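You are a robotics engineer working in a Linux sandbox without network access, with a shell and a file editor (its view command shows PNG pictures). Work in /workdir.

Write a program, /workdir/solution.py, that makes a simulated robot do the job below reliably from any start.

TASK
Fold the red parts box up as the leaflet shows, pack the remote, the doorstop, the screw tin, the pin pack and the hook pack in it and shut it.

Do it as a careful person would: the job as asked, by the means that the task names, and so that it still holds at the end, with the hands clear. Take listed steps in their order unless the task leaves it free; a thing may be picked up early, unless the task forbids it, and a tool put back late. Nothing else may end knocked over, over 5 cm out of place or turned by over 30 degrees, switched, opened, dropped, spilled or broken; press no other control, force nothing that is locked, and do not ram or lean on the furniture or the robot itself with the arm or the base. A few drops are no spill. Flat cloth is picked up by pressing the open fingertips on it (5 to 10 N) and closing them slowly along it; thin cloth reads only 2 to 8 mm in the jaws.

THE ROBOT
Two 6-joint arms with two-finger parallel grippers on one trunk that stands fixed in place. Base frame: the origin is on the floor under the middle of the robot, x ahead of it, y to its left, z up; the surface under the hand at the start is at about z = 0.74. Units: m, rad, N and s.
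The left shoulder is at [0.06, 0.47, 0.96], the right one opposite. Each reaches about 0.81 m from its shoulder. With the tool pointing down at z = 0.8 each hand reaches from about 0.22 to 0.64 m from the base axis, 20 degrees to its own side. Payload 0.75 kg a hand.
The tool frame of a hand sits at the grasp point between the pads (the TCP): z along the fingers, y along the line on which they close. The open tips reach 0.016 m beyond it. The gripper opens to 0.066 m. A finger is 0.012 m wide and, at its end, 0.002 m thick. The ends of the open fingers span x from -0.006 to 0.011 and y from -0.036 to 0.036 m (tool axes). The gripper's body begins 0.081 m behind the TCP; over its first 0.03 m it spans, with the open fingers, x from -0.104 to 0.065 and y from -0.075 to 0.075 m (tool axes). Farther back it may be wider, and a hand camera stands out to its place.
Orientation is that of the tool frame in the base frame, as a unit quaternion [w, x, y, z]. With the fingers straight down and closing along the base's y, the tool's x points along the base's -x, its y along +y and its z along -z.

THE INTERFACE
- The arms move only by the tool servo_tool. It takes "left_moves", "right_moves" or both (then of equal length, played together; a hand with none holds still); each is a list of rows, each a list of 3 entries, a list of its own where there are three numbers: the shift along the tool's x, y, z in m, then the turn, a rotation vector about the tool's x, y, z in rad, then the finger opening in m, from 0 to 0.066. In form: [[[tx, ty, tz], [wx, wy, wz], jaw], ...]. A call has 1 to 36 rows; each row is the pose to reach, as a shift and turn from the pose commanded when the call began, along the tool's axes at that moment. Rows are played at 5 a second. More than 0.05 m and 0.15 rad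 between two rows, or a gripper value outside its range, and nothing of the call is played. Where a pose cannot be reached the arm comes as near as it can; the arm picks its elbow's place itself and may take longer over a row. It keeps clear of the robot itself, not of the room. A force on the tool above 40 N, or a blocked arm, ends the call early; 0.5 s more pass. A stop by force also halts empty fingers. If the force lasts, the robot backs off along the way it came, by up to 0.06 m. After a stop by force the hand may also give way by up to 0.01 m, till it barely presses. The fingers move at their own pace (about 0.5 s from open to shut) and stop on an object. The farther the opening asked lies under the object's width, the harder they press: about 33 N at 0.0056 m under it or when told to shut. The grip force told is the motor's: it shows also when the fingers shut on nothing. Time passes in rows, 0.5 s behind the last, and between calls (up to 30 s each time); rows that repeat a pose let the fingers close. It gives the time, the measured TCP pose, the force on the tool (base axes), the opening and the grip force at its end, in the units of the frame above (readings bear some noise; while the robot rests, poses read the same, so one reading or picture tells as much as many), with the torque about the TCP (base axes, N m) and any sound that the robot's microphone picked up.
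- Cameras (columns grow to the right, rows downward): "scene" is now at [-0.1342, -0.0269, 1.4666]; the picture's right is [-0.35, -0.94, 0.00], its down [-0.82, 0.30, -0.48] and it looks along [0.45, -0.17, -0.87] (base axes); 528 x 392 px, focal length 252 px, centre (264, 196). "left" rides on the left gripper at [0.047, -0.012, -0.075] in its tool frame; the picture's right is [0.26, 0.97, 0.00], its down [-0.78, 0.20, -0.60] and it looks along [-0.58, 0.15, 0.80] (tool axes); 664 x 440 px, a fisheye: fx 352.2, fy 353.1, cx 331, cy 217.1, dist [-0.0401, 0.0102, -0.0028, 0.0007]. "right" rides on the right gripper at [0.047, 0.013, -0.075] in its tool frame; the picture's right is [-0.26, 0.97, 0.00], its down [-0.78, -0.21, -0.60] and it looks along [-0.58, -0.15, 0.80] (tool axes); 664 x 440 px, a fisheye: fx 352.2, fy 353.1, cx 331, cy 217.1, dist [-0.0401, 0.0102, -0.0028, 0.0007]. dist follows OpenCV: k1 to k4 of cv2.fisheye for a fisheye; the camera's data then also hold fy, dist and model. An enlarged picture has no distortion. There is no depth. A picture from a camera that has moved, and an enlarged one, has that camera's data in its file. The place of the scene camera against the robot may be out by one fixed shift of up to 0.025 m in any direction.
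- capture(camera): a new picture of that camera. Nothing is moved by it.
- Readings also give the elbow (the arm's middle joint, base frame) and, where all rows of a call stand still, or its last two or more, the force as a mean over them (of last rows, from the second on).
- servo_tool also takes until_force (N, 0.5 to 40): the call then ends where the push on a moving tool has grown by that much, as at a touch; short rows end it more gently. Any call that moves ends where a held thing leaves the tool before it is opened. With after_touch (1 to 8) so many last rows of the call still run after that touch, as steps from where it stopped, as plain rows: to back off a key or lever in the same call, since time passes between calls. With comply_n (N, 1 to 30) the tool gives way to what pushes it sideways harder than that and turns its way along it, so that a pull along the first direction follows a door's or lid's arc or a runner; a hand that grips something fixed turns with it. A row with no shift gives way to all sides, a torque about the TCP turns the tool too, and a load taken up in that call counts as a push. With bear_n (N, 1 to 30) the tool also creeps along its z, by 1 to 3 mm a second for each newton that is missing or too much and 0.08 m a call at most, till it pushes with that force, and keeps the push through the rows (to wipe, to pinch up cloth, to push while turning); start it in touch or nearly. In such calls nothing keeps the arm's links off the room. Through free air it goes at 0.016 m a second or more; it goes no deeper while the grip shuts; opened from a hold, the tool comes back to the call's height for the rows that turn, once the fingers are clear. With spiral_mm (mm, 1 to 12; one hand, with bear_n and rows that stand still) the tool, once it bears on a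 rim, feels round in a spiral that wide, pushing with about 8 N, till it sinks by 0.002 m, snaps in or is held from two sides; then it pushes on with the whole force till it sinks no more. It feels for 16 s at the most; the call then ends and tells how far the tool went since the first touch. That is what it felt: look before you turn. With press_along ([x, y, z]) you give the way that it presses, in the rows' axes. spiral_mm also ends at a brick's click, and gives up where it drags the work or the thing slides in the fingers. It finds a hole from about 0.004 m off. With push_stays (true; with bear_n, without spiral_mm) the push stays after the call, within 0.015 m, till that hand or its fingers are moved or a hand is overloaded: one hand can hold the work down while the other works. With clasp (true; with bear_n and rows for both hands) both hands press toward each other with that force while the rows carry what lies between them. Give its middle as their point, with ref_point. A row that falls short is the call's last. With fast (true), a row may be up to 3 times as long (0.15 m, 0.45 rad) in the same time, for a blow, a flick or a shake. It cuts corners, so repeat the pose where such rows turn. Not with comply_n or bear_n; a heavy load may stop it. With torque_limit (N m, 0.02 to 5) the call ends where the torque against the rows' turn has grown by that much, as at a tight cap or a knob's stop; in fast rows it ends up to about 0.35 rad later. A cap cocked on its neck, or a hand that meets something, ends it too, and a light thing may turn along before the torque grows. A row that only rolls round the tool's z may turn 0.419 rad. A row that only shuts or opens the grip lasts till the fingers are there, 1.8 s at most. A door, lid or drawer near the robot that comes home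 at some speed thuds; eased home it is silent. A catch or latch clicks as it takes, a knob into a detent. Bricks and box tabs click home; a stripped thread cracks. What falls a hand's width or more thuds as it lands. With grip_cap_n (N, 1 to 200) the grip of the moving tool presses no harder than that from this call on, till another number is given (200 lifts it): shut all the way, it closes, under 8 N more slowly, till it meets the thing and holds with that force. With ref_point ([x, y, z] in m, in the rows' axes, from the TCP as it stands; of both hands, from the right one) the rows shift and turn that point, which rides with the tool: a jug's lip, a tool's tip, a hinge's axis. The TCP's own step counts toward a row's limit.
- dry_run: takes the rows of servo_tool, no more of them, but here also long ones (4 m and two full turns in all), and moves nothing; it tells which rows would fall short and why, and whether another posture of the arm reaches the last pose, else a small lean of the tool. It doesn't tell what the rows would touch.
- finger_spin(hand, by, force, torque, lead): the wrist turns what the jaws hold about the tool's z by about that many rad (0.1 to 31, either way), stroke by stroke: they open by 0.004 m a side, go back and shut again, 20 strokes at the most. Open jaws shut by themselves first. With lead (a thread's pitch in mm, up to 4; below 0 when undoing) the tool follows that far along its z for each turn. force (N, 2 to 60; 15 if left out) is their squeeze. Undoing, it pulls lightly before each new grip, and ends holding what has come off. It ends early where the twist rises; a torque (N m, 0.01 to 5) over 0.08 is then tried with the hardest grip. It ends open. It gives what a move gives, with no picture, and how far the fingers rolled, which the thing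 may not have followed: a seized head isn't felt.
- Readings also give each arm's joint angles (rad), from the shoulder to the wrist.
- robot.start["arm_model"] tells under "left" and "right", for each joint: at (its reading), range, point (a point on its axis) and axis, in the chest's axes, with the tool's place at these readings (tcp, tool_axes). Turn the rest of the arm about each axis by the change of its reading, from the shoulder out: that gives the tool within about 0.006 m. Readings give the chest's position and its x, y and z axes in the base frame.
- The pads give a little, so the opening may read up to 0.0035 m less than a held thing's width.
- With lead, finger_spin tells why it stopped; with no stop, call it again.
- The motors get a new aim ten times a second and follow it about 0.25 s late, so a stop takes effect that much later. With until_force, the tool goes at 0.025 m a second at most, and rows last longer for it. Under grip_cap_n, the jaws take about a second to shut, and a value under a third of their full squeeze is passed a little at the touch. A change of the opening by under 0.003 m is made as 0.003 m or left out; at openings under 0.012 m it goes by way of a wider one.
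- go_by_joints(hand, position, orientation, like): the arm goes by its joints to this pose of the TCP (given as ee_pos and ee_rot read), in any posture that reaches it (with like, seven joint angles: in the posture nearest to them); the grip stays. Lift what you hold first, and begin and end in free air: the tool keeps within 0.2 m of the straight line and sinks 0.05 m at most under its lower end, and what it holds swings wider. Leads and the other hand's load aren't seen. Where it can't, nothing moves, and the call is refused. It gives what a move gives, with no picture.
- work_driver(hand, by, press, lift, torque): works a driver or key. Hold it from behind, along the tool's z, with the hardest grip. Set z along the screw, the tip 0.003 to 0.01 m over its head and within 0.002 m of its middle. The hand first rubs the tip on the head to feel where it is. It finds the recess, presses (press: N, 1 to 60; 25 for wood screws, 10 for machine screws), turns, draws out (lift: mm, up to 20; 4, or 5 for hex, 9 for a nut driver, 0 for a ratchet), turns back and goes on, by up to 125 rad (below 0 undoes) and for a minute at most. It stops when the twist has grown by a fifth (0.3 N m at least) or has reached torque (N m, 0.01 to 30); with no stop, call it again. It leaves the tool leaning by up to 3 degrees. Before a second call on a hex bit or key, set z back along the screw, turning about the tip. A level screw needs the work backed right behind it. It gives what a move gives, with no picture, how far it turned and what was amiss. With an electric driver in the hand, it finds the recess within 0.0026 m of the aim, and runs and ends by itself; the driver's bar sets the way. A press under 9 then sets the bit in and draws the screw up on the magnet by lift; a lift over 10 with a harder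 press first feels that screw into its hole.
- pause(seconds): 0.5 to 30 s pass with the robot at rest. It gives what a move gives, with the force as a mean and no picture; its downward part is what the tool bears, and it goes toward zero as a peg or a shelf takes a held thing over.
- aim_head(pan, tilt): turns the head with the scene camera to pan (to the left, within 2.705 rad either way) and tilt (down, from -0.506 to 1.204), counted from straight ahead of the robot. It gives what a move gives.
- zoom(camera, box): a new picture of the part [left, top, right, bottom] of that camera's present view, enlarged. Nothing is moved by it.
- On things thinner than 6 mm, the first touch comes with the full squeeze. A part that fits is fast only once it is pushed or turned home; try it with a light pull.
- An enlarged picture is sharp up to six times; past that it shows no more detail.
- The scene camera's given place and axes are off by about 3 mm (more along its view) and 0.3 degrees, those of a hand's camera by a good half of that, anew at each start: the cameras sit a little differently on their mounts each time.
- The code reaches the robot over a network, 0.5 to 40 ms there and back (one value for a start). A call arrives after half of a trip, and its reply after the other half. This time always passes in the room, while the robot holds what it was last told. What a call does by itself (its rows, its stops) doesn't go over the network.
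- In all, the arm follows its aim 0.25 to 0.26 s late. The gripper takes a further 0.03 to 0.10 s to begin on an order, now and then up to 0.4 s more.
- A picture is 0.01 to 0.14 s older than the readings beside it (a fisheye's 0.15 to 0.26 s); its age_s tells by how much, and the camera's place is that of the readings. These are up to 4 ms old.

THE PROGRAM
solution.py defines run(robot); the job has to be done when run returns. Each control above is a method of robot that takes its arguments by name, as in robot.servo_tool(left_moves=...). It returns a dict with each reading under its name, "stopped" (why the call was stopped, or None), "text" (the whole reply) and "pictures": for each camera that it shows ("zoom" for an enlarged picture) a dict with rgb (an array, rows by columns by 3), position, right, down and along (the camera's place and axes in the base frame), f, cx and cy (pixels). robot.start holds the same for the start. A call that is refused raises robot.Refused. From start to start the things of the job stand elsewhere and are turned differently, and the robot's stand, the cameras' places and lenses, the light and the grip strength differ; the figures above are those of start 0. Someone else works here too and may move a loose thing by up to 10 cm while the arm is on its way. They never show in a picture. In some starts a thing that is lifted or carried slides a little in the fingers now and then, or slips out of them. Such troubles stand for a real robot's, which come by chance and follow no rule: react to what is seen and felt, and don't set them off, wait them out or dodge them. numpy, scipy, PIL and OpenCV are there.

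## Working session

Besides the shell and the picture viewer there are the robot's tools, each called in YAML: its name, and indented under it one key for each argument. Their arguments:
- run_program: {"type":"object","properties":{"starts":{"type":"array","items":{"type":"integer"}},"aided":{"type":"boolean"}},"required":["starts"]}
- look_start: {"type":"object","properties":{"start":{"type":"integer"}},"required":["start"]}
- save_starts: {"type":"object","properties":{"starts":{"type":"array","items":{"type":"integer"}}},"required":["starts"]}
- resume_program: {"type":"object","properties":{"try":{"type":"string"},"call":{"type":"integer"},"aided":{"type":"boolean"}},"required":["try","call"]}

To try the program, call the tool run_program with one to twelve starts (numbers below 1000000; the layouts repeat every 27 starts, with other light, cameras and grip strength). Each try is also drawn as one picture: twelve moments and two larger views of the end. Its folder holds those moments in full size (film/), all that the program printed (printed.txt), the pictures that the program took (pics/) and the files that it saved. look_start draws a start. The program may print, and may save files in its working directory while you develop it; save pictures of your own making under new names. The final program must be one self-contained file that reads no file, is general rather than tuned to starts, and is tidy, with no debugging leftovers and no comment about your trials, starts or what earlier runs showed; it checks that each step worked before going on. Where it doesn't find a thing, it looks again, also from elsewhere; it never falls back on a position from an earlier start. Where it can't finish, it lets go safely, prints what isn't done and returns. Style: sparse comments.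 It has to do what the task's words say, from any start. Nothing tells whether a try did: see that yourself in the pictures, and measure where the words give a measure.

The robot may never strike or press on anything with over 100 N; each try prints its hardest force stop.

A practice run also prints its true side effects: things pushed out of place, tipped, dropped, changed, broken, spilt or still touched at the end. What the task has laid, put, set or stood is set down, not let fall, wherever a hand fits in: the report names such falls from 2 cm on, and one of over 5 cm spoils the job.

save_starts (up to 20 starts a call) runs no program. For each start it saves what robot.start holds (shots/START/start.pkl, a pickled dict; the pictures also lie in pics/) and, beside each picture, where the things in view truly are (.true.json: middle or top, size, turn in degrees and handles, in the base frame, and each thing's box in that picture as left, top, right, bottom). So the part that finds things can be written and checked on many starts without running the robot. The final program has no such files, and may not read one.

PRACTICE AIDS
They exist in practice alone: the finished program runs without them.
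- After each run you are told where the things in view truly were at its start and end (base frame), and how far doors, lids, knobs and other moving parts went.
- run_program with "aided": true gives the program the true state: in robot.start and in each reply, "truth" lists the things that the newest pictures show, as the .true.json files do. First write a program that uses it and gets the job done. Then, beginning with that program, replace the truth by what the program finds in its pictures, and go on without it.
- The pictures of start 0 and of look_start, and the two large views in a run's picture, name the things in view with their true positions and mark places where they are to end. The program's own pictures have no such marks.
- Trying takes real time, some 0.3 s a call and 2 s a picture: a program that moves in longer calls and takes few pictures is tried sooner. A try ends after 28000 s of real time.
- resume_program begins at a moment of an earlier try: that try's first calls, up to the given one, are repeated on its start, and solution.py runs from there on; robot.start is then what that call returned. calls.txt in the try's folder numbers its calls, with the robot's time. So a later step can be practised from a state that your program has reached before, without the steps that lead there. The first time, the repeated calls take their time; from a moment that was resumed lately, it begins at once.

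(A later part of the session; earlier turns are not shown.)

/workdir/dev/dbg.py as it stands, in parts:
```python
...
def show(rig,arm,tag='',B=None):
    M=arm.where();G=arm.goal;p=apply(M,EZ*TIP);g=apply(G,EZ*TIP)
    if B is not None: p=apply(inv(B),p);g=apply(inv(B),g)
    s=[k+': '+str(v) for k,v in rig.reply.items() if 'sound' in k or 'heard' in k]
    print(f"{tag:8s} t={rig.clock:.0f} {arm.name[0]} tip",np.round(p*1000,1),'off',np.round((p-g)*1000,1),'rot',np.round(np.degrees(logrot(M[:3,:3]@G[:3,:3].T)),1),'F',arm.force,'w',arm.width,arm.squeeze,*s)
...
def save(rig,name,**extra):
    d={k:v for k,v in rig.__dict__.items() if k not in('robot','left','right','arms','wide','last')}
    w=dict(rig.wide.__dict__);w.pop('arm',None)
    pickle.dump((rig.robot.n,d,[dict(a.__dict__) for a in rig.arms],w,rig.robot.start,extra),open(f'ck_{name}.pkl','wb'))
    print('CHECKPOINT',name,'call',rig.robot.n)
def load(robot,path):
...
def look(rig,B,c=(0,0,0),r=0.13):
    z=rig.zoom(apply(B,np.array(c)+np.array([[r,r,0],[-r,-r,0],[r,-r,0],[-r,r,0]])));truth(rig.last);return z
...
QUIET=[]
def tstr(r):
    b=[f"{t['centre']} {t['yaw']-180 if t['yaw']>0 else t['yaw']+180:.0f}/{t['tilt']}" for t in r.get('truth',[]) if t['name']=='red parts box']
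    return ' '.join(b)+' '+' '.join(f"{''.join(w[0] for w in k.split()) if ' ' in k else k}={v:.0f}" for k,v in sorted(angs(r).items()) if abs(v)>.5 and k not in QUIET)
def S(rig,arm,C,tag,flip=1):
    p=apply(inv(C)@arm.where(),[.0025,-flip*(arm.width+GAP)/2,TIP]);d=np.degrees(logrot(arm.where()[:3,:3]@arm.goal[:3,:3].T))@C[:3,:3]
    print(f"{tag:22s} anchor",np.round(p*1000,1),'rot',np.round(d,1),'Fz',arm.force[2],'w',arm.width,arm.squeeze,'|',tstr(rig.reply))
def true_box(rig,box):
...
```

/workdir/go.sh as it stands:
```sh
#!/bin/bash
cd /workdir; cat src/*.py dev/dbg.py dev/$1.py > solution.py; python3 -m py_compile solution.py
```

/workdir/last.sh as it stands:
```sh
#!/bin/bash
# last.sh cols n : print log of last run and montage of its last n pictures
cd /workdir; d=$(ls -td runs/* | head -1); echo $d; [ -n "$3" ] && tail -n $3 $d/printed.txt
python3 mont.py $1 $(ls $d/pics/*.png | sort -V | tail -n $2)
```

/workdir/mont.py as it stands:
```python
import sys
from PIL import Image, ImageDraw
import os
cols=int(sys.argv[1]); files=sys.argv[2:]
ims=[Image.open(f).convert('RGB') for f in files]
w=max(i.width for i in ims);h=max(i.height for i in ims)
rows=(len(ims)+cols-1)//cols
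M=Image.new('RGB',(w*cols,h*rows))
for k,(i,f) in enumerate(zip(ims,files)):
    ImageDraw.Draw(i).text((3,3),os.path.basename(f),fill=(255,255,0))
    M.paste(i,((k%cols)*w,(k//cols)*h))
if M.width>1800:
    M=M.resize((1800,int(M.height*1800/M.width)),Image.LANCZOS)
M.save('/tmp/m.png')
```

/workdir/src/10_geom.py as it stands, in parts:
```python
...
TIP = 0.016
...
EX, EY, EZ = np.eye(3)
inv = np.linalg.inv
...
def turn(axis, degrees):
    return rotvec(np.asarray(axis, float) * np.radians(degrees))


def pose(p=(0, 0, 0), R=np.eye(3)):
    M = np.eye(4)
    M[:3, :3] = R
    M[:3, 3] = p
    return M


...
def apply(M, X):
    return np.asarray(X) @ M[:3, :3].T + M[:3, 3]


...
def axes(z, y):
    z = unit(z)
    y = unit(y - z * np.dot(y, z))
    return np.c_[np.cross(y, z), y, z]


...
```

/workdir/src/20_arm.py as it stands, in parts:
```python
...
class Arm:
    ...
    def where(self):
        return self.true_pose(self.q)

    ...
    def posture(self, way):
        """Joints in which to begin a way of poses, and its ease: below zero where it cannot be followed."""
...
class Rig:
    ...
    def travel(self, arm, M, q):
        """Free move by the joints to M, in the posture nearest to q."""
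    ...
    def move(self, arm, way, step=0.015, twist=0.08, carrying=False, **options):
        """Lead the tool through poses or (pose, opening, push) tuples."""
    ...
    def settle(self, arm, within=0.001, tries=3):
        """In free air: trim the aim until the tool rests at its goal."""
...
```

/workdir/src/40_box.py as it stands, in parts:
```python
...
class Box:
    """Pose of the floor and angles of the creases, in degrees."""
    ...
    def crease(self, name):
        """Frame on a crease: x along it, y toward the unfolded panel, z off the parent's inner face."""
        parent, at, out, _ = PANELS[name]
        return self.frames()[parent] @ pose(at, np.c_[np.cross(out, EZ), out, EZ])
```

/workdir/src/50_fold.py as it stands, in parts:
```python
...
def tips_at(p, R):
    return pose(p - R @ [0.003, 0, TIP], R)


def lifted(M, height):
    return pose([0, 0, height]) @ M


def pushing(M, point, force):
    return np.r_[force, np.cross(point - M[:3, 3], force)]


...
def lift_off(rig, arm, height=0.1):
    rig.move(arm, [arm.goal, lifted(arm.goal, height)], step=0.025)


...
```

resume_program:
  try: "044_start4"
  call: 331
  aided: true

```text
start 4: the program ran to its end; ended at 652 s after 21 calls; force stops 0; side effects: parts box front is still touched; parts box inner is still touched; picture: runs/045_start4/film.png
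truly, at the start (base frame, m): red parts box middle [0.404, -0.175, 0.741], turned 174.0 degrees; remote middle [0.368, 0.081, 0.749], turned 91.0 degrees; red parts box inside top [0.404, -0.177, 0.743], turned 174.0 degrees; doorstop middle [0.33, 0.168, 0.751], turned -145.0 degrees; screw tin middle [0.478, 0.163, 0.75], turned -118.0 degrees; pin pack middle [0.584, 0.048, 0.75], turned 72.0 degrees; hook pack middle [0.697, 0.181, 0.75], turned 92.0 degrees; red parts box right side middle [0.277, -0.162, 0.741], turned to 0.0 degrees (shut 90.0, open 0.0); red parts box right front ear middle [0.289, -0.045, 0.741], turned to -0.0 degrees (shut 90.0, open 0.0); red parts box front wall middle [0.416, -0.057, 0.741], turned to -0.0 degrees (shut 90.0, open 0.0); red parts box right back ear middle [0.265, -0.279, 0.741], turned to 0.0 degrees (shut 90.0, open 0.0); red parts box back wall middle [0.393, -0.293, 0.741], turned to -0.0 degrees (shut 90.0, open 0.0); red parts box wall top middle [0.419, -0.027, 0.741], turned to -0.0 degrees (shut 90.0, open 0.0); red parts box inner wall middle [0.422, 0.002, 0.741], turned to -0.0 degrees (shut 90.0, open 0.0); red parts box left side middle [0.532, -0.188, 0.741], turned to 0.0 degrees (shut 90.0, open 0.0); red parts box left front ear middle [0.544, -0.071, 0.741], turned to -0.0 degrees (shut 90.0, open 0.0)
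truly, at the end (base frame, m): red parts box middle [0.41, -0.269, 0.743], turned -171.0 degrees; remote middle [0.368, 0.081, 0.749], turned 91.0 degrees; red parts box inside top [0.41, -0.271, 0.744], turned -171.0 degrees; doorstop middle [0.33, 0.168, 0.751], turned -145.0 degrees; screw tin middle [0.478, 0.163, 0.75], turned -118.0 degrees; pin pack middle [0.584, 0.048, 0.75], turned 72.0 degrees; hook pack middle [0.697, 0.181, 0.75], turned 92.0 degrees; red parts box inner wall middle [0.398, -0.195, 0.78], turned to 110.9 degrees (shut 90.0, open 0.0); red parts box front wall middle [0.395, -0.179, 0.771], turned to 88.6 degrees (shut 90.0, open 0.0); red parts box wall top middle [0.395, -0.181, 0.8], turned to 39.8 degrees (shut 90.0, open 0.0); red parts box left side middle [0.511, -0.253, 0.77], turned to 87.6 degrees (shut 90.0, open 0.0); red parts box right front ear middle [0.323, -0.194, 0.772], turned to 89.5 degrees (shut 90.0, open 0.0); red parts box right side middle [0.309, -0.286, 0.77], turned to 87.6 degrees (shut 90.0, open 0.0); red parts box left back ear middle [0.497, -0.345, 0.769], turned to 88.8 degrees (shut 90.0, open 0.0); red parts box back wall middle [0.429, -0.386, 0.742], turned to 0.6 degrees (shut 90.0, open 0.0); red parts box right back ear middle [0.352, -0.369, 0.769], turned to 89.6 degrees (shut 90.0, open 0.0)
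truly, parts that move: red parts box right side turns from 90 (shut) to 0 (open) degrees: 0 at the start, 0 to 88 on the way, 87.6 at the end; red parts box right front ear turns from 90 (shut) to 0 (open) degrees: -0 at the start, -0 to 93.4 on the way, 89.5 at the end; red parts box front wall turns from 90 (shut) to 0 (open) degrees: -0 at the start, -0 to 90.8 on the way, 88.6 at the end; red parts box right back ear turns from 90 (shut) to 0 (open) degrees: 0 at the start, 0 to 89.8 on the way, 89.6 at the end; red parts box back wall turns from 90 (shut) to 0 (open) degrees: -0 at the start, -0 to 0.6 on the way, 0.6 at the end; red parts box wall top turns from 90 (shut) to 0 (open) degrees: -0 at the start, -0 to 63.2 on the way, 39.8 at the end; red parts box inner wall turns from 90 (shut) to 0 (open) degrees: -0 at the start, -0 to 124.6 on the way, 110.9 at the end; red parts box left side turns from 90 (shut) to 0 (open) degrees: 0 at the start, 0 to 88 on the way, 87.6 at the end
nner=120 near=88 nfe=90 top=59
relax                  anchor [ 3.4 -7.2 25.2] rot [-0.1 -0.3 -0. ] Fz -2.0 w 0.0081 25.4 | [0.4, -0.273, 0.742] 0/0 far=88 ffe=90 front=90 inner=120 near=88 nfe=90 top=59
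[np.float64(0.11509894947011667), np.float64(-0.12175157580886184), np.float64(0.1243684550370665), np.float64(0.12313716495474258)]
closing dir [-0.3036  0.7272 -0.6157] D405 [0.9228 0.3852 0.    ] z [ 0.2372 -0.5681 -0.788 ]
over     t=640 l tip [-57.4  -3.7  65.8] off [-0.1  0.2 -0.2] rot [0.1 0.3 0.1] F [  7.  -16.5  -6.3] w 0.0196 0.2
   TRUTH box [0.401, -0.272, 0.743] yaw 180.0 tilt 1; left front ear=90; right front ear=90; inner wall=120; front wall=90; wall top=59; left side=88; right side=88; left back ear=89; right back ear=90
5        t=641 l tip [-59.    0.4  50. ] off [-1.8  4.2 -8. ] rot [1.1 0.9 0.2] F [ 1.9 -5.   5.5] w 0.0199 1.3
[0.402, -0.272, 0.743] 0/1 far=88 ffe=90 front=90 inner=120 near=88 nfe=90 top=59
12       t=642 l tip [-61.4   1.   45.6] off [ -4.1   4.9 -12.4] rot [ 1.3  1.  -0. ] F [  4.9 -12.4   9.1] w 0.0216 4.7
[0.4, -0.27, 0.743] 0/1 far=88 ffe=90 front=90 inner=120 near=88 nfe=90 top=59
20       t=644 l tip [-62.7   2.1  44.2] off [ -5.4   5.9 -13.8] rot [ 1.9  0.6 -0.2] F [ 2.  -5.  17.1] w 0.0227 7.8
[0.4, -0.269, 0.744] 0/1 far=88 ffe=90 front=90 inner=120 near=88 nfe=90 top=60
27       t=645 l tip [-62.7   2.7  43.5] off [ -5.5   6.5 -14.5] rot [ 2.1  0.5 -0.3] F [ 3.5 -9.2 23.3] w 0.0238 10.4
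[0.399, -0.269, 0.744] 0/1 far=88 ffe=90 front=90 inner=119 near=88 nfe=90 top=60
   TRUTH box [0.399, -0.269, 0.744] yaw 180.0 tilt 1; left front ear=90; right front ear=90; inner wall=119; front wall=90; wall top=60; left side=88; right side=88; left back ear=89; right back ear=90
loose                  anchor [ 2.2 -4.1 26.7] rot [ 0.4 -0.6 -0.4] Fz 0.0 w 0.0129 2.9 | [0.392, -0.27, 0.761] -3/12 far=88 ffe=90 front=90 inner=119 near=88 nfe=90 top=60
open                   anchor [  3.9 -16.1  26.8] rot [ 0.3 -0.4  0.1] Fz -1.7 w 0.0302 0.1 | [0.393, -0.269, 0.762] -3/13 far=88 ffe=90 front=90 inner=112 near=88 nfe=90 top=63
STOP 350 servo_tool stopped in row 3 (left hand): the held thing left the tool; the commanded pose is now the measured one
[0.41, -0.269, 0.743] 9/1 back=1 far=88 ffe=90 front=89 inner=111 near=88 nfe=90 top=40
   TRUTH box [0.41, -0.269, 0.743] yaw -171.0 tilt 1; left front ear=90; inner wall=111; front wall=89; wall top=40; left side=88; right front ear=90; right side=88; left back ear=89; back wall=1
```

```bash
cd /workdir && head -8 runs/045_start4/printed.txt | cut -c1-240; ./last.sh 2 4
```

```text
push 10                anchor [ 2.3 -8.4 23.9] rot [-0.1 -0.  -0.1] Fz 3.1 w 0.0081 25.0 | [0.398, -0.274, 0.742] -1/0 far=88 ffe=90 front=90 inner=121 near=88 nfe=90 top=59
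push 18                anchor [ 2.4 -8.3 23.6] rot [-0.1 -0.1 -0.3] Fz 11.7 w 0.0081 25.2 | [0.398, -0.274, 0.742] -1/0 far=88 ffe=90 front=90 inner=121 near=88 nfe=90 top=59
push 25                anchor [ 2.4 -8.5 23.6] rot [-0.2 -0.2 -0.4] Fz 19.0 w 0.0081 25.2 | [0.398, -0.274, 0.742] -1/0 far=88 ffe=90 front=90 inner=120 near=88 nfe=90 top=59
relax                  anchor [ 3.4 -7.2 25.2] rot [-0.1 -0.3 -0. ] Fz -2.0 w 0.0081 25.4 | [0.4, -0.273, 0.742] 0/0 far=88 ffe=90 front=90 inner=120 near=88 nfe=90 top=59
[np.float64(0.11509894947011667), np.float64(-0.12175157580886184), np.float64(0.1243684550370665), np.float64(0.12313716495474258)]
closing dir [-0.3036  0.7272 -0.6157] D405 [0.9228 0.3852 0.    ] z [ 0.2372 -0.5681 -0.788 ]
over     t=640 l tip [-57.4  -3.7  65.8] off [-0.1  0.2 -0.2] rot [0.1 0.3 0.1] F [  7.  -16.5  -6.3] w 0.0196 0.2
   TRUTH box [0.401, -0.272, 0.743] yaw 180.0 tilt 1; left front ear=90; right front ear=90; inner wall=120; front wall=90; wall top=59; left side=88; right side=88; left back ear=89; right back ear=90
runs/045_start4
```

View /tmp/m.png

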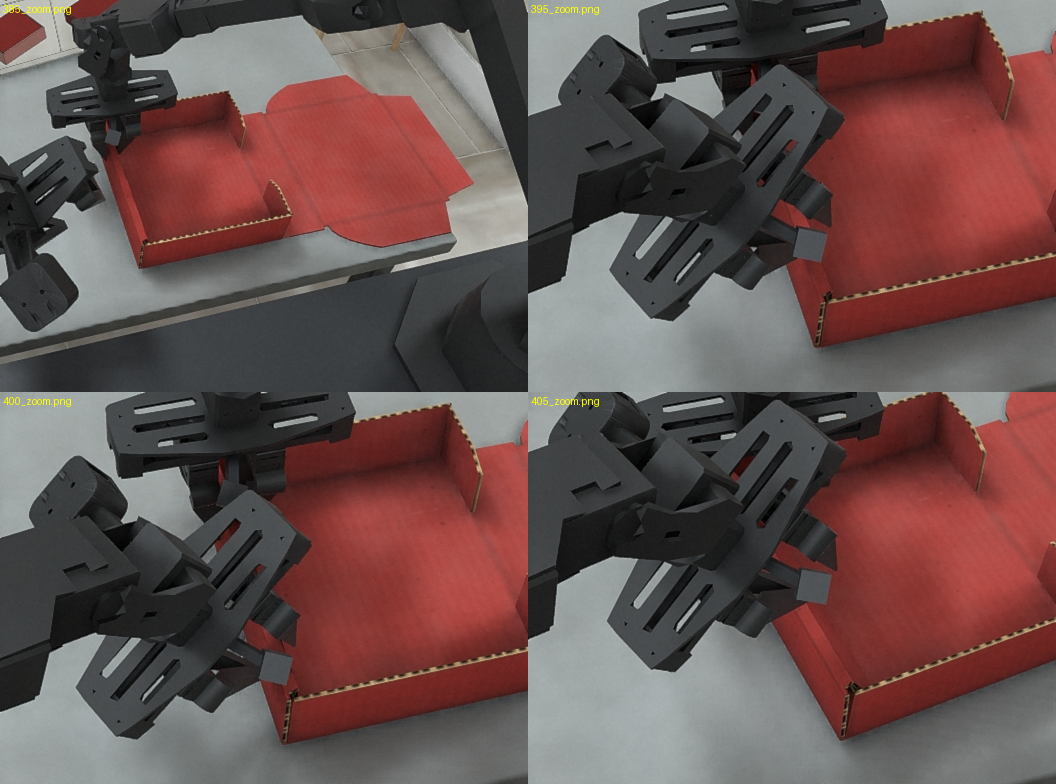

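```bash
cd /workdir && grep -n "" runs/042_start4/printed.txt | sed -n 14,42p | cut -c1-200; python3 - <<'E'
import json,glob
f=sorted(glob.glob('/workdir/shots/4/**/*.true.json',recursive=True))
for t in json.load(open(f[0])) if isinstance(json.load(open(f[0])),list) else json.load(open(f[0])).get('things',[]):
    if 'red' in t['name']: print(t)
E
```

```text
14:hold     t=414 l tip [ 71.1 192.9   3.9] off [0.7 2.8 0.9] rot [0.6 0.3 0.1] F [-4.4  7.  21. ] w 0.0025 0.0
15:CHECKPOINT ears call 231
16:touch                  anchor [  2.5 -10.4   2.7] rot [ 0.2 -0.1  0.2] Fz 24.7 w 0.0647 0.0 | [0.399, -0.257, 0.742] 0/0 far=80 ffe=86 front=-1 near=84 nfe=85
17:pinch -2.5 0 0.0605    anchor [ 2.3 -7.6  2.7] rot [ 0.7 -0.4  0.2] Fz 15.6 w 0.0566 12.5 | [0.399, -0.256, 0.742] 0/0 far=80 ffe=86 near=84 nfe=85 top=1
18:want 45/36/0.0532      anchor [ 0.9 -5.7  2.7] rot [-0.1 -0.6 -0.1] Fz 22.8 w 0.0535 10.4 | [0.398, -0.259, 0.742] 0/0 far=80 ffe=86 inner=30 near=84 nfe=85 top=11
19:pinch -1.0 18 0.0531   anchor [ 1.  -8.1  2.5] rot [ 0.3 -0.2 -0. ] Fz 17.6 w 0.0543 7.2 | [0.397, -0.262, 0.742] 0/0 far=80 ffe=86 inner=10 near=84 nfe=85
20:want 60/36/0.0483      anchor [ 0.7 -9.5  2.9] rot [ 0.1 -0.4 -0. ] Fz 15.5 w 0.0524 7.0 | [0.398, -0.263, 0.742] 0/0 far=80 ffe=86 inner=39 near=84 nfe=85 top=10
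21:pinch -1.0 25 0.0500   anchor [  2.1 -10.3   2.7] rot [ 0.1 -0.2  0.2] Fz 17.1 w 0.0524 7.4 | [0.397, -0.264, 0.742] 0/0 far=80 ffe=86 inner=15 near=84 nfe=85
22:want 69/36/0.0443      anchor [  1.9 -11.7   2.9] rot [ 0.  -0.5 -0.1] Fz 16.4 w 0.0501 7.7 | [0.397, -0.265, 0.742] 0/0 far=80 ffe=86 inner=47 near=84 nfe=85 top=8
23:pinch -1.0 30 0.0478   anchor [  2.6 -11.7   2.4] rot [ 0.1 -0.2 -0. ] Fz 18.0 w 0.0504 7.3 | [0.397, -0.266, 0.742] 0/0 far=80 ffe=86 inner=20 near=84 nfe=85
24:want 74/36/0.0413      anchor [  2.7 -12.4   2.7] rot [-0.1 -0.4 -0.5] Fz 18.3 w 0.0476 7.3 | [0.397, -0.266, 0.742] 0/0 far=80 ffe=86 inner=53 near=84 nfe=85 top=7
25:pinch -1.0 30 0.0478   anchor [  4.7 -13.1   2.6] rot [-0.1 -0.2 -0.1] Fz 18.6 w 0.049 6.9 | [0.396, -0.267, 0.742] 0/0 far=80 ffe=86 inner=24 near=84 nfe=85
26:want 74/36/0.0413      anchor [  4.7 -13.7   2.6] rot [-0.1 -0.5 -0.7] Fz 18.1 w 0.0456 7.6 | [0.396, -0.267, 0.742] 0/0 far=80 ffe=86 inner=59 near=84 nfe=85 top=6
27:pinch -1.0 30 0.0478   anchor [  4.8 -14.5   2.6] rot [-0.4 -0.1 -0.4] Fz 20.2 w 0.0459 6.7 | [0.396, -0.269, 0.742] 0/0 far=80 ffe=86 inner=30 near=84 nfe=85
28:want 74/36/0.0413      anchor [  5.  -15.4   2.2] rot [-0.7  0.  -0.7] Fz 20.0 w 0.0328 0.0 | [0.396, -0.269, 0.742] 0/0 far=80 ffe=86 inner=79 near=84 nfe=85 top=7
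29:left                   anchor [  1.4  -7.6 117.8] rot [-0.3 -0.1 -0. ] Fz -5.7 w 0.0661 0.0 | [0.395, -0.267, 0.742] 0/0 far=80 ffe=86 inner=39 near=84 nfe=85
30:[0.395, -0.267, 0.742] 0/0 far=80 ffe=86 inner=39 near=84 nfe=85
31:touch                  anchor [ -0.3 -24.8   1.8] rot [-0.3  0.5 -0.7] Fz 25.4 w 0.0661 0.2 | [0.395, -0.267, 0.742] 0/0 far=80 ffe=86 inner=39 near=84 nfe=85
32:pinch -1.0 39 0.0570   anchor [ -0.7 -24.4   1.8] rot [-0.4  0.5 -0.7] Fz 19.7 w 0.0501 3.3 | [0.395, -0.267, 0.742] 0/0 far=80 ffe=86 inner=50 near=84 nfe=85 top=3
33:want 125/40/0.0158     anchor [  0.4 -23.6   2.2] rot [-0.5  0.4 -0.6] Fz 25.3 w 0.0134 0.6 | [0.395, -0.267, 0.742] 0/0 far=80 ffe=86 inner=135 near=84 nfe=85 top=8
34:left                   anchor [  0.1 -24.3 119.8] rot [-0.4  0.4 -0.3] Fz -5.2 w 0.056 0.0 | [0.395, -0.268, 0.742] 0/0 far=80 ffe=86 inner=69 near=84 nfe=85 top=1
35:[0.395, -0.268, 0.742] 0/0 far=80 ffe=86 inner=69 near=84 nfe=85 top=1
36:touch                  anchor [ -1.9 -43.7   2.3] rot [-0.2  0.4 -0. ] Fz 27.2 w 0.0661 0.0 | [0.395, -0.268, 0.742] 0/0 far=80 ffe=86 inner=69 near=84 nfe=85 top=1
37:want 160/35/0.0140     anchor [ -1.2 -43.4   3.6] rot [-0.2  0.3 -0.3] Fz 19.7 w 0.0115 21.9 | [0.395, -0.268, 0.742] 0/0 far=80 ffe=86 inner=155 near=84 nfe=85 top=11
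38:left                   anchor [ -1.4 -42.9 118.9] rot [-0.5  0.2  0.2] Fz -7.2 w 0.0647 0.1 | [0.396, -0.269, 0.742] 0/0 far=80 ffe=86 inner=90 near=84 nfe=85 top=2
39:[0.396, -0.269, 0.742] 0/0 far=80 ffe=86 inner=90 near=84 nfe=85 top=2
40:CHECKPOINT inner call 280
41:touch                  anchor [ 0.3 -7.1  1.6] rot [-0.1  0.3  0.1] Fz 25.5 w 0.0644 0.1 | [0.396, -0.272, 0.742] 0/0 far=80 ffe=86 inner=90 near=84 nfe=85 top=1
42:pinch -2.5 0 0.0648    anchor [ 0.2 -6.8  1.7] rot [-0.1  0.1  0.1] Fz 25.8 w 0.0636 12.0 | [0.396, -0.272, 0.742] 0/0 far=80 ffe=86 inner=90 near=84 nfe=85 top=1
{'name': 'red parts box', 'centre': [0.404, -0.175, 0.741], 'size': [0.203, 0.183, 0.003], 'yaw': 174.0, 'tilt': 0, 'foot_top_z': [0.74, 0.743], 'box': [24, -12, 170, 146]}
{'name': 'red parts box inside', 'top': [0.404, -0.177, 0.743], 'size': [0.176, 0.146], 'yaw': 174.0}
{'name': 'red parts box right side', 'centre': [0.277, -0.162, 0.741], 'moves': 'turns', 'axis': [0.1, 0.99, 0.0], 'pivot': [0.303, -0.165, 0.741], 'now': 0.0, 'shut_open': [90.0, 0.0], 'box': [29, -53, 183, 82]}
{'name': 'red parts box right front ear', 'centre': [0.289, -0.045, 0.741], 'handles': [[0.295, -0.023, 0.741]], 'moves': 'turns', 'axis': [0.99, -0.1, 0.0], 'pivot': [0.285, -0.074, 0.741], 'now': -0.0, 'shut_open': [90.0, 0.0], 'box': [152, -3, 213, 62]}
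{'name': 'red parts box front wall', 'centre': [0.416, -0.057, 0.741], 'moves': 'turns', 'axis': [0.99, -0.1, 0.0], 'pivot': [0.414, -0.084, 0.741], 'now': -0.0, 'shut_open': [90.0, 0.0], 'box': [144, 39, 200, 119]}
{'name': 'red parts box right back ear', 'centre': [0.265, -0.279, 0.741], 'handles': [[0.267, -0.302, 0.741]], 'moves': 'turns', 'axis': [-0.99, 0.1, 0.0], 'pivot': [0.268, -0.25, 0.741], 'now': 0.0, 'shut_open': [90.0, 0.0], 'box': [11, -24, 69, 44]}
{'name': 'red parts box back wall', 'centre': [0.393, -0.293, 0.741], 'moves': 'turns', 'axis': [-0.99, 0.1, 0.0], 'pivot': [0.395, -0.266, 0.741], 'now': -0.0, 'shut_open': [90.0, 0.0], 'box': [-3, 3, 75, 151]}
{'name': 'red parts box wall top', 'centre': [0.419, -0.027, 0.741], 'moves': 'turns', 'axis': [0.99, -0.1, 0.0], 'pivot': [0.419, -0.031, 0.741], 'now': -0.0, 'shut_open': [90.0, 0.0], 'box': [182, 58, 201, 114]}
{'name': 'red parts box inner wall', 'centre': [0.422, 0.002, 0.741], 'handles': [[0.424, 0.02, 0.741]], 'moves': 'turns', 'axis': [0.99, -0.1, 0.0], 'pivot': [0.42, -0.024, 0.741], 'now': -0.0, 'shut_open': [90.0, 0.0], 'box': [183, 55, 242, 204]}
{'name': 'red parts box left side', 'centre': [0.532, -0.188, 0.741], 'moves': 'turns', 'axis': [-0.1, -0.99, 0.0], 'pivot': [0.505, -0.185, 0.741], 'now': 0.0, 'shut_open': [90.0, 0.0]}
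{'name': 'red parts box left front ear', 'centre': [0.544, -0.071, 0.741], 'handles': [[0.535, -0.047, 0.741]], 'moves': 'turns', 'axis': [0.99, -0.1, 0.0], 'pivot': [0.541, -0.1, 0.741], 'now': -0.0, 'shut_open': [90.0, 0.0]}
```

```bash
cd /workdir && cat > dev/e21.py <<'E'
def run(robot):
    rig,x=load(robot,'/workdir/runs/044_start4/ck_pinched.pkl');L,R=rig.arms;box=Box(x['B']);true_box(rig,box);flip=x['flip']
    QUIET.extend(['near back ear','far back ear'])
    C=box.crease('front')@pose([0.05,0,0]);C0=box.crease('front')
    M=R.where()
    rig.move(R,[(M,0,pushing(M,M[:3,3],-15*EZ))]*4,grip_cap_n=8)
    S(rig,R,C,f'light',flip)
    for yy in (-0.005,-0.007):
        p=apply(C0,[-0.065,yy,0.058])
        Rm=C0[:3,:3]@turn(EX,-36)@turn(EY,-15)@axes(-EZ,EY)
        ways=[[pose(p+EZ*rise-Rm@turn(EZ,s)@[0.003,0,TIP]-C0[:3,:3]@[0,.0016,-.0012],Rm@turn(EZ,s)) for rise in (0.04,-0.02,0)] for s in (0,180)]
        print([L.posture(w)[1] for w in ways],[inv(box.B)[:3,:3]@-w[0][:3,0] for w in ways])
        way=min(ways,key=lambda w:-w[0][0,0])
        rig.travel(L,way[0],L.posture(way)[0])
        rig.move(L,[(lifted(way[2],.006),0.0)]*3);rig.settle(L);show(rig,L,'over',C0)
        for f in (5,12,20,27,33):
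            rig.move(L,[(way[2],0.0,pushing(way[2],p,-f*EZ-0.2*f*C0[:3,1]))]*6);show(rig,L,f'{f}',C0);print(tstr(rig.reply))
        look(rig,box.B,(0,.09,.05),.12)
        lift_off(rig,L,.03);print(tstr(rig.reply))
    rig.move(R,[(M,0.03)]*4,grip_cap_n=200);S(rig,R,C,f'open',flip)
    look(rig,box.B,(0,.09,.05),.12)
E
./go.sh e21
```

```text
(no output)
```

resume_program:
  try: "044_start4"
  call: 331
  aided: true

```text
start 4: the program ran to its end; ended at 657 s after 27 calls; force stops 0; side effects: parts box front is still touched; parts box inner is still touched; picture: runs/046_start4/film.png
truly, at the start (base frame, m): red parts box middle [0.404, -0.175, 0.741], turned 174.0 degrees; remote middle [0.368, 0.081, 0.749], turned 91.0 degrees; red parts box inside top [0.404, -0.177, 0.743], turned 174.0 degrees; doorstop middle [0.33, 0.168, 0.751], turned -145.0 degrees; screw tin middle [0.478, 0.163, 0.75], turned -118.0 degrees; pin pack middle [0.584, 0.048, 0.75], turned 72.0 degrees; hook pack middle [0.697, 0.181, 0.75], turned 92.0 degrees; red parts box right side middle [0.277, -0.162, 0.741], turned to 0.0 degrees (shut 90.0, open 0.0); red parts box right front ear middle [0.289, -0.045, 0.741], turned to -0.0 degrees (shut 90.0, open 0.0); red parts box front wall middle [0.416, -0.057, 0.741], turned to -0.0 degrees (shut 90.0, open 0.0); red parts box right back ear middle [0.265, -0.279, 0.741], turned to 0.0 degrees (shut 90.0, open 0.0); red parts box back wall middle [0.393, -0.293, 0.741], turned to -0.0 degrees (shut 90.0, open 0.0); red parts box wall top middle [0.419, -0.027, 0.741], turned to -0.0 degrees (shut 90.0, open 0.0); red parts box inner wall middle [0.422, 0.002, 0.741], turned to -0.0 degrees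 (shut 90.0, open 0.0); red parts box left side middle [0.532, -0.188, 0.741], turned to 0.0 degrees (shut 90.0, open 0.0); red parts box left front ear middle [0.544, -0.071, 0.741], turned to -0.0 degrees (shut 90.0, open 0.0)
truly, at the end (base frame, m): red parts box middle [0.399, -0.264, 0.742], turned 180.0 degrees; remote middle [0.368, 0.081, 0.749], turned 91.0 degrees; red parts box inside top [0.399, -0.266, 0.743], turned 180.0 degrees; doorstop middle [0.33, 0.168, 0.751], turned -145.0 degrees; pin pack middle [0.584, 0.048, 0.75], turned 72.0 degrees; hook pack middle [0.697, 0.181, 0.75], turned 92.0 degrees; red parts box inner wall middle [0.4, -0.19, 0.778], turned to 107.1 degrees (shut 90.0, open 0.0); red parts box front wall middle [0.4, -0.172, 0.768], turned to 88.1 degrees (shut 90.0, open 0.0); red parts box wall top middle [0.4, -0.173, 0.797], turned to 40.5 degrees (shut 90.0, open 0.0); red parts box left side middle [0.502, -0.265, 0.768], turned to 87.6 degrees (shut 90.0, open 0.0); red parts box right front ear middle [0.327, -0.175, 0.769], turned to 89.4 degrees (shut 90.0, open 0.0); red parts box right side middle [0.297, -0.263, 0.768], turned to 87.6 degrees (shut 90.0, open 0.0); red parts box left back ear middle [0.472, -0.354, 0.769], turned to 88.9 degrees (shut 90.0, open 0.0); red parts box right back ear middle [0.325, -0.352, 0.769], turned to 89.7 degrees (shut 90.0, open 0.0); red parts box back wall middle [0.399, -0.383, 0.742], turned to 0.0 degrees (shut 90.0, open 0.0); red parts box lid middle [0.398, -0.496, 0.741], turned to -0.0 degrees (shut 90.0, open 0.0)
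truly, parts that move: red parts box right side turns from 90 (shut) to 0 (open) degrees: 0 at the start, 0 to 88 on the way, 87.6 at the end; red parts box right front ear turns from 90 (shut) to 0 (open) degrees: -0 at the start, -0 to 90 on the way, 89.4 at the end; red parts box front wall turns from 90 (shut) to 0 (open) degrees: -0 at the start, -0 to 90.5 on the way, 88.1 at the end; red parts box right back ear turns from 90 (shut) to 0 (open) degrees: 0 at the start, 0 to 89.8 on the way, 89.7 at the end; red parts box back wall turns from 90 (shut) to 0 (open) degrees: -0 at the start, -0.3 to -0 on the way, 0 at the end; red parts box wall top turns from 90 (shut) to 0 (open) degrees: -0 at the start, -0 to 61 on the way, 40.5 at the end; red parts box inner wall turns from 90 (shut) to 0 (open) degrees: -0 at the start, -0 to 120.9 on the way, 107.1 at the end; red parts box left side turns from 90 (shut) to 0 (open) degrees: 0 at the start, 0 to 88 on the way, 87.6 at the end
.273, 0.742] yaw 179.0 tilt 0; right front ear=90; inner wall=119; front wall=90; wall top=61; left side=88; right side=88; left back ear=89; right back ear=90
[0.397, -0.273, 0.742] -1/0 far=88 front=90 inner=119 near=88 nfe=90 top=61
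[np.float64(0.12346466271785372), np.float64(0.12673097994536353)] [array([0.9659, 0.1521, 0.2094]), array([-0.9659, -0.1521, -0.2094])]
over     t=647 l tip [-69.8  -7.2  58.5] off [-1.9  1.9 -6.1] rot [ 0.5 -0.  -0.7] F [ 0.5 -4.7  1.2] w 0.0 17.6
5        t=649 l tip [-71.   -8.3  56.2] off [-3.1  0.8 -2.4] rot [ 0.2  0.3 -0.6] F [-1.2  4.  10.2] w 0.0 17.6
[0.397, -0.273, 0.741] -1/0 far=88 front=90 inner=119 near=88 nfe=90 top=61
12       t=651 l tip [-71.   -8.4  56.1] off [-3.1  0.6 -2.5] rot [ 0.3  0.2 -0.3] F [ 3.2 -5.8 16.1] w 0.0 17.4
[0.397, -0.273, 0.741] -1/0 far=88 front=90 inner=119 near=88 nfe=90 top=61
NOTE 352 left hand out of reach, approached as far as the arm can: row 2 (row 2: the arm would meet the robot's body; short by 0.009 m and 0.017 rad) []
20       t=652 l tip [-71.1  -8.3  56. ] off [-3.2  0.7 -2.6] rot [ 0.3  0.1 -0.3] F [ 2.3 -0.4 18.7] w 0.0 18.0
[0.397, -0.273, 0.742] -1/0 far=88 front=90 inner=119 near=88 nfe=90 top=61
NOTE 353 left hand out of reach, approached as far as the arm can: row 1 (row 1: the arm would meet the robot's body; short by 0.011 m and 0.017 rad) []
27       t=652 l tip [-71.2  -8.3  56. ] off [-3.3  0.7 -2.6] rot [ 0.3  0.2 -0.2] F [ 2.2 -1.5 19.1] w 0.0 18.1
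[0.397, -0.273, 0.742] -1/0 far=88 front=90 inner=119 near=88 nfe=90 top=61
NOTE 354 left hand out of reach, approached as far as the arm can: row 1 (row 1: the arm would meet the robot's body; short by 0.017 m and 0.035 rad) []
33       t=653 l tip [-71.2  -8.3  56. ] off [-3.3  0.7 -2.6] rot [ 0.3  0.2 -0.2] F [ 2.3 -0.9 19.7] w 0.0 18.4
[0.397, -0.273, 0.742] -1/0 far=88 front=90 inner=119 near=88 nfe=90 top=61
   TRUTH box [0.397, -0.273, 0.742] yaw 179.0 tilt 0; right front ear=90; inner wall=119; front wall=90; wall top=61; left side=88; right side=88; left back ear=89; right back ear=90
[0.397, -0.273, 0.741] -1/0 far=88 front=90 inner=119 near=88 nfe=90 top=61
open                   anchor [  4.1 -19.   24.7] rot [-0.2 -0.3 -0.2] Fz 0.2 w 0.0305 0.6 | [0.399, -0.264, 0.742] 0/0 far=88 front=88 inner=107 near=88 nfe=89 top=40
   TRUTH box [0.399, -0.264, 0.742] yaw 180.0 tilt 0; inner wall=107; front wall=88; wall top=40; left side=88; right front ear=89; right side=88; left back ear=89; right back ear=90
```

```bash
cd /workdir && head -24 runs/046_start4/printed.txt | cut -c1-240; ./last.sh 2 4
```

```text
light                  anchor [ 2.4 -8.7 23.5] rot [-0.2 -0.1 -0.1] Fz 8.1 w 0.0087 9.0 | [0.398, -0.274, 0.742] -1/0 far=88 front=90 inner=120 near=88 top=59
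[np.float64(0.13357484049250923), np.float64(0.13671653578239695)] [array([0.9659, 0.1521, 0.2094]), array([-0.9659, -0.1521, -0.2094])]
over     t=634 l tip [-67.8  -7.1  63.8] off [ 0.1 -0.1 -0.7] rot [-0.1  0.   0.1] F [-2.7  7.9  2.5] w 0.0 17.2
5        t=636 l tip [-70.   -7.9  56.1] off [-2.2 -0.9 -2.5] rot [ 0.1 -0.3  0. ] F [  4.4 -12.3   8.7] w 0.0 18.0
[0.398, -0.274, 0.741] -1/0 far=88 front=90 inner=120 near=88 top=60
12       t=638 l tip [-70.2  -7.8  56.1] off [-2.3 -0.8 -2.5] rot [-0.1  0.2 -0. ] F [-1.   4.6 12.9] w 0.0 18.1
[0.398, -0.274, 0.742] -1/0 far=88 front=90 inner=119 near=88 top=60
NOTE 340 left hand out of reach, approached as far as the arm can: row 2 (row 2: the arm would meet the robot's body; short by 0.007 m and 0.017 rad) []
20       t=639 l tip [-70.2  -7.8  56. ] off [-2.3 -0.8 -2.6] rot [-0.1  0.1 -0. ] F [  7.6 -14.7  19.3] w 0.0 18.0
[0.398, -0.274, 0.742] -1/0 far=88 front=90 inner=119 near=88 top=61
NOTE 341 left hand out of reach, approached as far as the arm can: row 1 (row 1: the arm would meet the robot's body; short by 0.011 m and 0.017 rad) []
27       t=640 l tip [-70.3  -7.8  56. ] off [-2.4 -0.8 -2.6] rot [-0.1  0.2 -0. ] F [  6.9 -13.8  18.6] w 0.0 17.1
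[0.398, -0.273, 0.742] -1/0 far=88 front=90 inner=119 near=88 top=61
NOTE 342 left hand out of reach, approached as far as the arm can: row 1 (row 1: the arm would meet the robot's body; short by 0.018 m and 0.035 rad) []
33       t=640 l tip [-70.3  -7.8  56. ] off [-2.4 -0.8 -2.6] rot [-0.1  0.2  0. ] F [  5.8 -13.3  18.5] w 0.0 17.8
[0.398, -0.273, 0.742] -1/0 far=88 front=90 inner=119 near=88 top=61
   TRUTH box [0.398, -0.273, 0.742] yaw 179.0 tilt 0; right front ear=90; inner wall=119; front wall=90; wall top=61; left side=88; right side=88; left back ear=89; right back ear=90
[0.397, -0.273, 0.742] -1/0 far=88 front=90 inner=119 near=88 nfe=90 top=61
[np.float64(0.12346466271785372), np.float64(0.12673097994536353)] [array([0.9659, 0.1521, 0.2094]), array([-0.9659, -0.1521, -0.2094])]
over     t=647 l tip [-69.8  -7.2  58.5] off [-1.9  1.9 -6.1] rot [ 0.5 -0.  -0.7] F [ 0.5 -4.7  1.2] w 0.0 17.6
5        t=649 l tip [-71.   -8.3  56.2] off [-3.1  0.8 -2.4] rot [ 0.2  0.3 -0.6] F [-1.2  4.  10.2] w 0.0 17.6
[0.397, -0.273, 0.741] -1/0 far=88 front=90 inner=119 near=88 nfe=90 top=61
12       t=651 l tip [-71.   -8.4  56.1] off [-3.1  0.6 -2.5] rot [ 0.3  0.2 -0.3] F [ 3.2 -5.8 16.1] w 0.0 17.4
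[0.397, -0.273, 0.741] -1/0 far=88 front=90 inner=119 near=88 nfe=90 top=61
runs/046_start4
```

View /tmp/m.png

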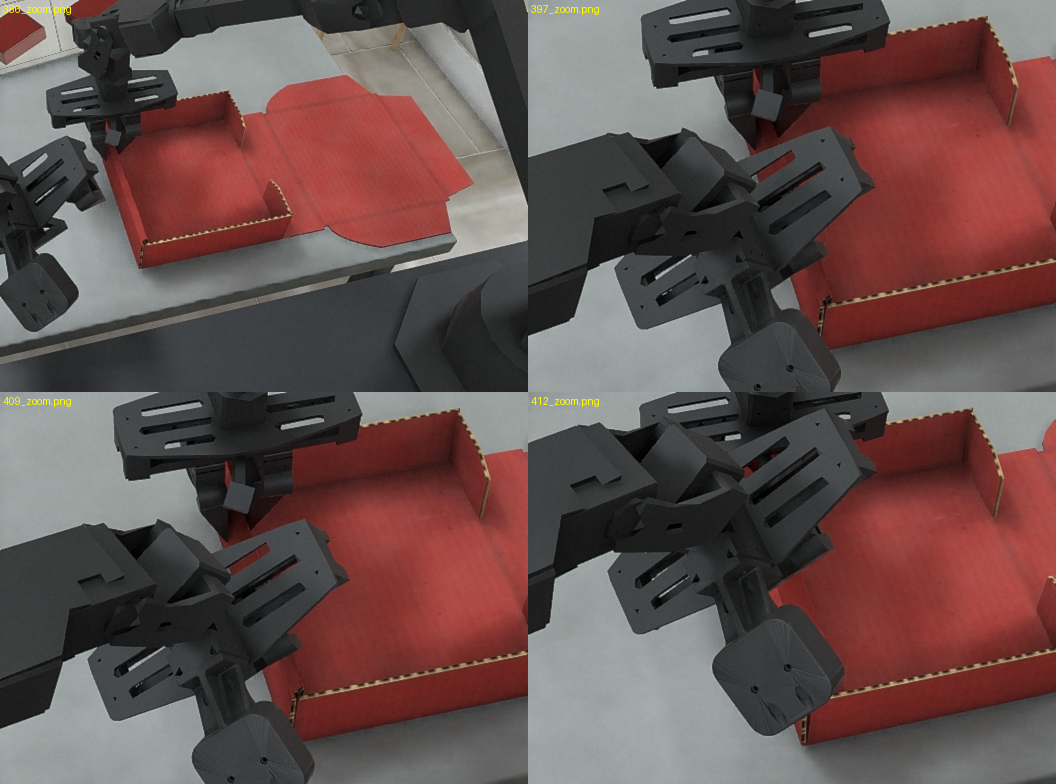

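```bash
cd /workdir && cat > dev/e21.py <<'E'
def run(robot):
    rig,x=load(robot,'/workdir/runs/044_start4/ck_pinched.pkl');L,R=rig.arms;box=Box(x['B']);true_box(rig,box);flip=x['flip']
    QUIET.extend(['near back ear','far back ear'])
    rig.move(L,[pose([0,.1,.03])@L.goal])
    M=R.where();M2=pose([-0.005,0.115,0])@M
    rig.move(R,[lifted(M,.002),lifted(M2,.002),M2],step=.008)
    rig.move(R,[(M2,0,pushing(M2,M2[:3,3],-12*EZ))]*4,grip_cap_n=8)
    box.B=pose([-0.005,0.115,0])@box.B;true_box(rig,box)
    C=box.crease('front')@pose([0.05,0,0]);C0=box.crease('front')
    S(rig,R,C,f'light',flip)
    save(rig,'moved',B=box.B,flip=flip)
    p=apply(C0,[-0.065,-0.004,0.058])
    for tilt in (10,14,18,22):
        Rm=C0[:3,:3]@turn(EX,-tilt)@turn(EY,-12)@axes(-EZ,EX)
        ways=[[tips_at(p+EZ*rise,Rm@turn(EZ,s)) for rise in (0.04,-0.03,0)] for s in (0,180)]
        way=max(ways,key=lambda w:-w[0][1,0])
        print(tilt,L.posture(way)[1])
        if L.posture(way)[1]>0.03: break
    rig.travel(L,way[0],L.posture(way)[0])
    rig.move(L,[(lifted(way[2],.006),0.003)]*3,grip_cap_n=200);rig.settle(L);show(rig,L,'over',C0)
    try:
      for f in (5,12,20,26,31,36):
        rig.move(L,[(way[2],0.003,pushing(way[2],p,-f*EZ))]*8);show(rig,L,f'{f}',C0);print(tstr(rig.reply))
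    except Stopped: pass
    look(rig,box.B,(0,.09,.05),.12)
    rig.move(R,[(R.goal,0.03)]*4,grip_cap_n=200);S(rig,R,C,f'open',flip)
    rig.move(R,[(R.goal,0.066)]*4,grip_cap_n=200);S(rig,R,C,f'open',flip)
    look(rig,box.B,(0,.09,.05),.12)
E
./go.sh e21
```

```text
(no output)
```

resume_program:
  try: "044_start4"
  call: 331
  aided: true

```text
start 4: the program ran to its end; ended at 657 s after 17 calls; force stops 0; side effects: parts box roll is still touched; picture: runs/047_start4/film.png
truly, at the start (base frame, m): red parts box middle [0.404, -0.175, 0.741], turned 174.0 degrees; remote middle [0.368, 0.081, 0.749], turned 91.0 degrees; red parts box inside top [0.404, -0.177, 0.743], turned 174.0 degrees; doorstop middle [0.33, 0.168, 0.751], turned -145.0 degrees; screw tin middle [0.478, 0.163, 0.75], turned -118.0 degrees; pin pack middle [0.584, 0.048, 0.75], turned 72.0 degrees; hook pack middle [0.697, 0.181, 0.75], turned 92.0 degrees; red parts box right side middle [0.277, -0.162, 0.741], turned to 0.0 degrees (shut 90.0, open 0.0); red parts box right front ear middle [0.289, -0.045, 0.741], turned to -0.0 degrees (shut 90.0, open 0.0); red parts box front wall middle [0.416, -0.057, 0.741], turned to -0.0 degrees (shut 90.0, open 0.0); red parts box right back ear middle [0.265, -0.279, 0.741], turned to 0.0 degrees (shut 90.0, open 0.0); red parts box back wall middle [0.393, -0.293, 0.741], turned to -0.0 degrees (shut 90.0, open 0.0); red parts box wall top middle [0.419, -0.027, 0.741], turned to -0.0 degrees (shut 90.0, open 0.0); red parts box inner wall middle [0.422, 0.002, 0.741], turned to -0.0 degrees (shut 90.0, open 0.0); red parts box left side middle [0.532, -0.188, 0.741], turned to 0.0 degrees (shut 90.0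, open 0.0); red parts box left front ear middle [0.544, -0.071, 0.741], turned to -0.0 degrees (shut 90.0, open 0.0)
truly, at the end (base frame, m): red parts box middle [0.395, -0.159, 0.744], turned 180.0 degrees; remote middle [0.368, 0.081, 0.749], turned 91.0 degrees; red parts box inside top [0.395, -0.16, 0.746], turned 180.0 degrees; doorstop middle [0.33, 0.168, 0.751], turned -145.0 degrees; pin pack middle [0.584, 0.048, 0.75], turned 72.0 degrees; hook pack middle [0.697, 0.181, 0.75], turned 92.0 degrees; red parts box right front ear middle [0.322, -0.069, 0.769], turned to 89.6 degrees (shut 90.0, open 0.0); red parts box inner wall middle [0.395, -0.073, 0.769], turned to 97.2 degrees (shut 90.0, open 0.0); red parts box front wall middle [0.395, -0.066, 0.768], turned to 89.5 degrees (shut 90.0, open 0.0); red parts box wall top middle [0.395, -0.069, 0.795], turned to 83.2 degrees (shut 90.0, open 0.0); red parts box left side middle [0.497, -0.158, 0.771], turned to 88.8 degrees (shut 90.0, open 0.0); red parts box right side middle [0.293, -0.158, 0.771], turned to 88.8 degrees (shut 90.0, open 0.0); red parts box left back ear middle [0.467, -0.247, 0.774], turned to 88.9 degrees (shut 90.0, open 0.0); red parts box right back ear middle [0.322, -0.246, 0.774], turned to 89.8 degrees (shut 90.0, open 0.0); red parts box back wall middle [0.394, -0.277, 0.747], turned to -1.9 degrees (shut 90.0, open 0.0); red parts box lid middle [0.394, -0.39, 0.745], turned to -0.8 degrees (shut 90.0, open 0.0)
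truly, parts that move: red parts box right side turns from 90 (shut) to 0 (open) degrees: 0 at the start, 0 to 88.8 on the way, 88.8 at the end; red parts box right front ear turns from 90 (shut) to 0 (open) degrees: -0 at the start, -0 to 90 on the way, 89.6 at the end; red parts box front wall turns from 90 (shut) to 0 (open) degrees: -0 at the start, -0 to 90.5 on the way, 89.5 at the end; red parts box right back ear turns from 90 (shut) to 0 (open) degrees: 0 at the start, 0 to 89.8 on the way, 89.8 at the end; red parts box back wall turns from 90 (shut) to 0 (open) degrees: -0 at the start, -1.9 to -0 on the way, -1.9 at the end; red parts box wall top turns from 90 (shut) to 0 (open) degrees: -0 at the start, -0 to 83.2 on the way, 83.2 at the end; red parts box inner wall turns from 90 (shut) to 0 (open) degrees: -0 at the start, -0 to 120.9 on the way, 97.2 at the end; red parts box left side turns from 90 (shut) to 0 (open) degrees: 0 at the start, 0 to 88.8 on the way, 88.8 at the end
light                  anchor [ 2.  -8.6 21.9] rot [-0.2 -0.2 -0. ] Fz 11.3 w 0.0087 9.0 | [0.396, -0.159, 0.741] 0/0 far=88 front=90 inner=120 near=88 top=60
CHECKPOINT moved call 336
10 0.23768500751561206
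over     t=641 l tip [-65.2  -0.9  64.3] off [-0.2  0.2  0.9] rot [-0.1 -0.2  0. ] F [ 1.5 -1.7  3.6] w 0.0025 0.1
5        t=643 l tip [-65.8   0.3  57.4] off [-0.8  1.3 -0.1] rot [0.3 0.1 0.1] F [-1.9  3.4 10.8] w 0.0022 0.0
[0.396, -0.159, 0.741] 0/0 far=88 front=90 inner=119 near=88 top=60
12       t=646 l tip [-66.    0.3  57.3] off [-1.   1.3 -0.2] rot [0.3 0.  0.1] F [-2.4  4.8 17.1] w 0.002 0.0
[0.396, -0.159, 0.741] 0/0 far=88 front=90 inner=119 near=88 top=61
20       t=648 l tip [-66.6   0.3  57. ] off [-1.6  1.3 -0.5] rot [0.3 0.1 0. ] F [ 1.9 -6.2 23.5] w 0.0014 0.0
[0.396, -0.159, 0.742] 0/0 far=88 front=90 inner=117 near=88 top=62
26       t=650 l tip [-66.7  -0.   56.2] off [-1.7  1.  -1.3] rot [0.2 0.  0.2] F [ 3.  -5.4 28.1] w 0.0011 0.0
[0.396, -0.159, 0.742] 0/0 far=88 front=90 inner=111 near=88 top=69
31       t=652 l tip [-67.    0.4  55.5] off [-2.   1.4 -2. ] rot [0.3 0.1 0.2] F [ 2.2 -6.7 30.4] w 0.0008 0.1
[0.396, -0.159, 0.742] 0/0 back=-1 far=89 front=90 inner=103 near=89 top=78
NOTE 344 heard: click, click ['heard']
36       t=654 l tip [-67.5   1.5  55.1] off [-2.5  2.5 -2.4] rot [0.6 0.2 0.2] F [ 0.6 -1.2 35.3] w 0.0003 0.1 heard: click, click
[0.395, -0.159, 0.743] 0/1 back=-1 far=89 front=90 inner=100 near=89 top=81
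   TRUTH box [0.395, -0.159, 0.743] yaw 180.0 tilt 1; right front ear=90; inner wall=100; front wall=90; wall top=81; left side=89; right side=89; left back ear=89; right back ear=90; back wall=-1
open                   anchor [ -1.3 -20.1  11.7] rot [-0.8  0.2 -0. ] Fz -4.9 w 0.03 0.1 | [0.395, -0.159, 0.744] 0/2 back=-2 far=89 front=90 inner=97 lid=-1 near=89 nfe=90 top=83
open                   anchor [ -1.8 -38.4  12.2] rot [-0.9  0.3 -0. ] Fz -5.1 w 0.0661 0.1 | [0.395, -0.159, 0.744] 0/2 back=-2 far=89 front=90 inner=97 lid=-1 near=89 nfe=90 top=83
   TRUTH box [0.395, -0.159, 0.744] yaw 180.0 tilt 2; right front ear=90; inner wall=97; front wall=90; wall top=83; left side=89; right side=89; left back ear=89; right back ear=90; back wall=-2; lid=-1
```

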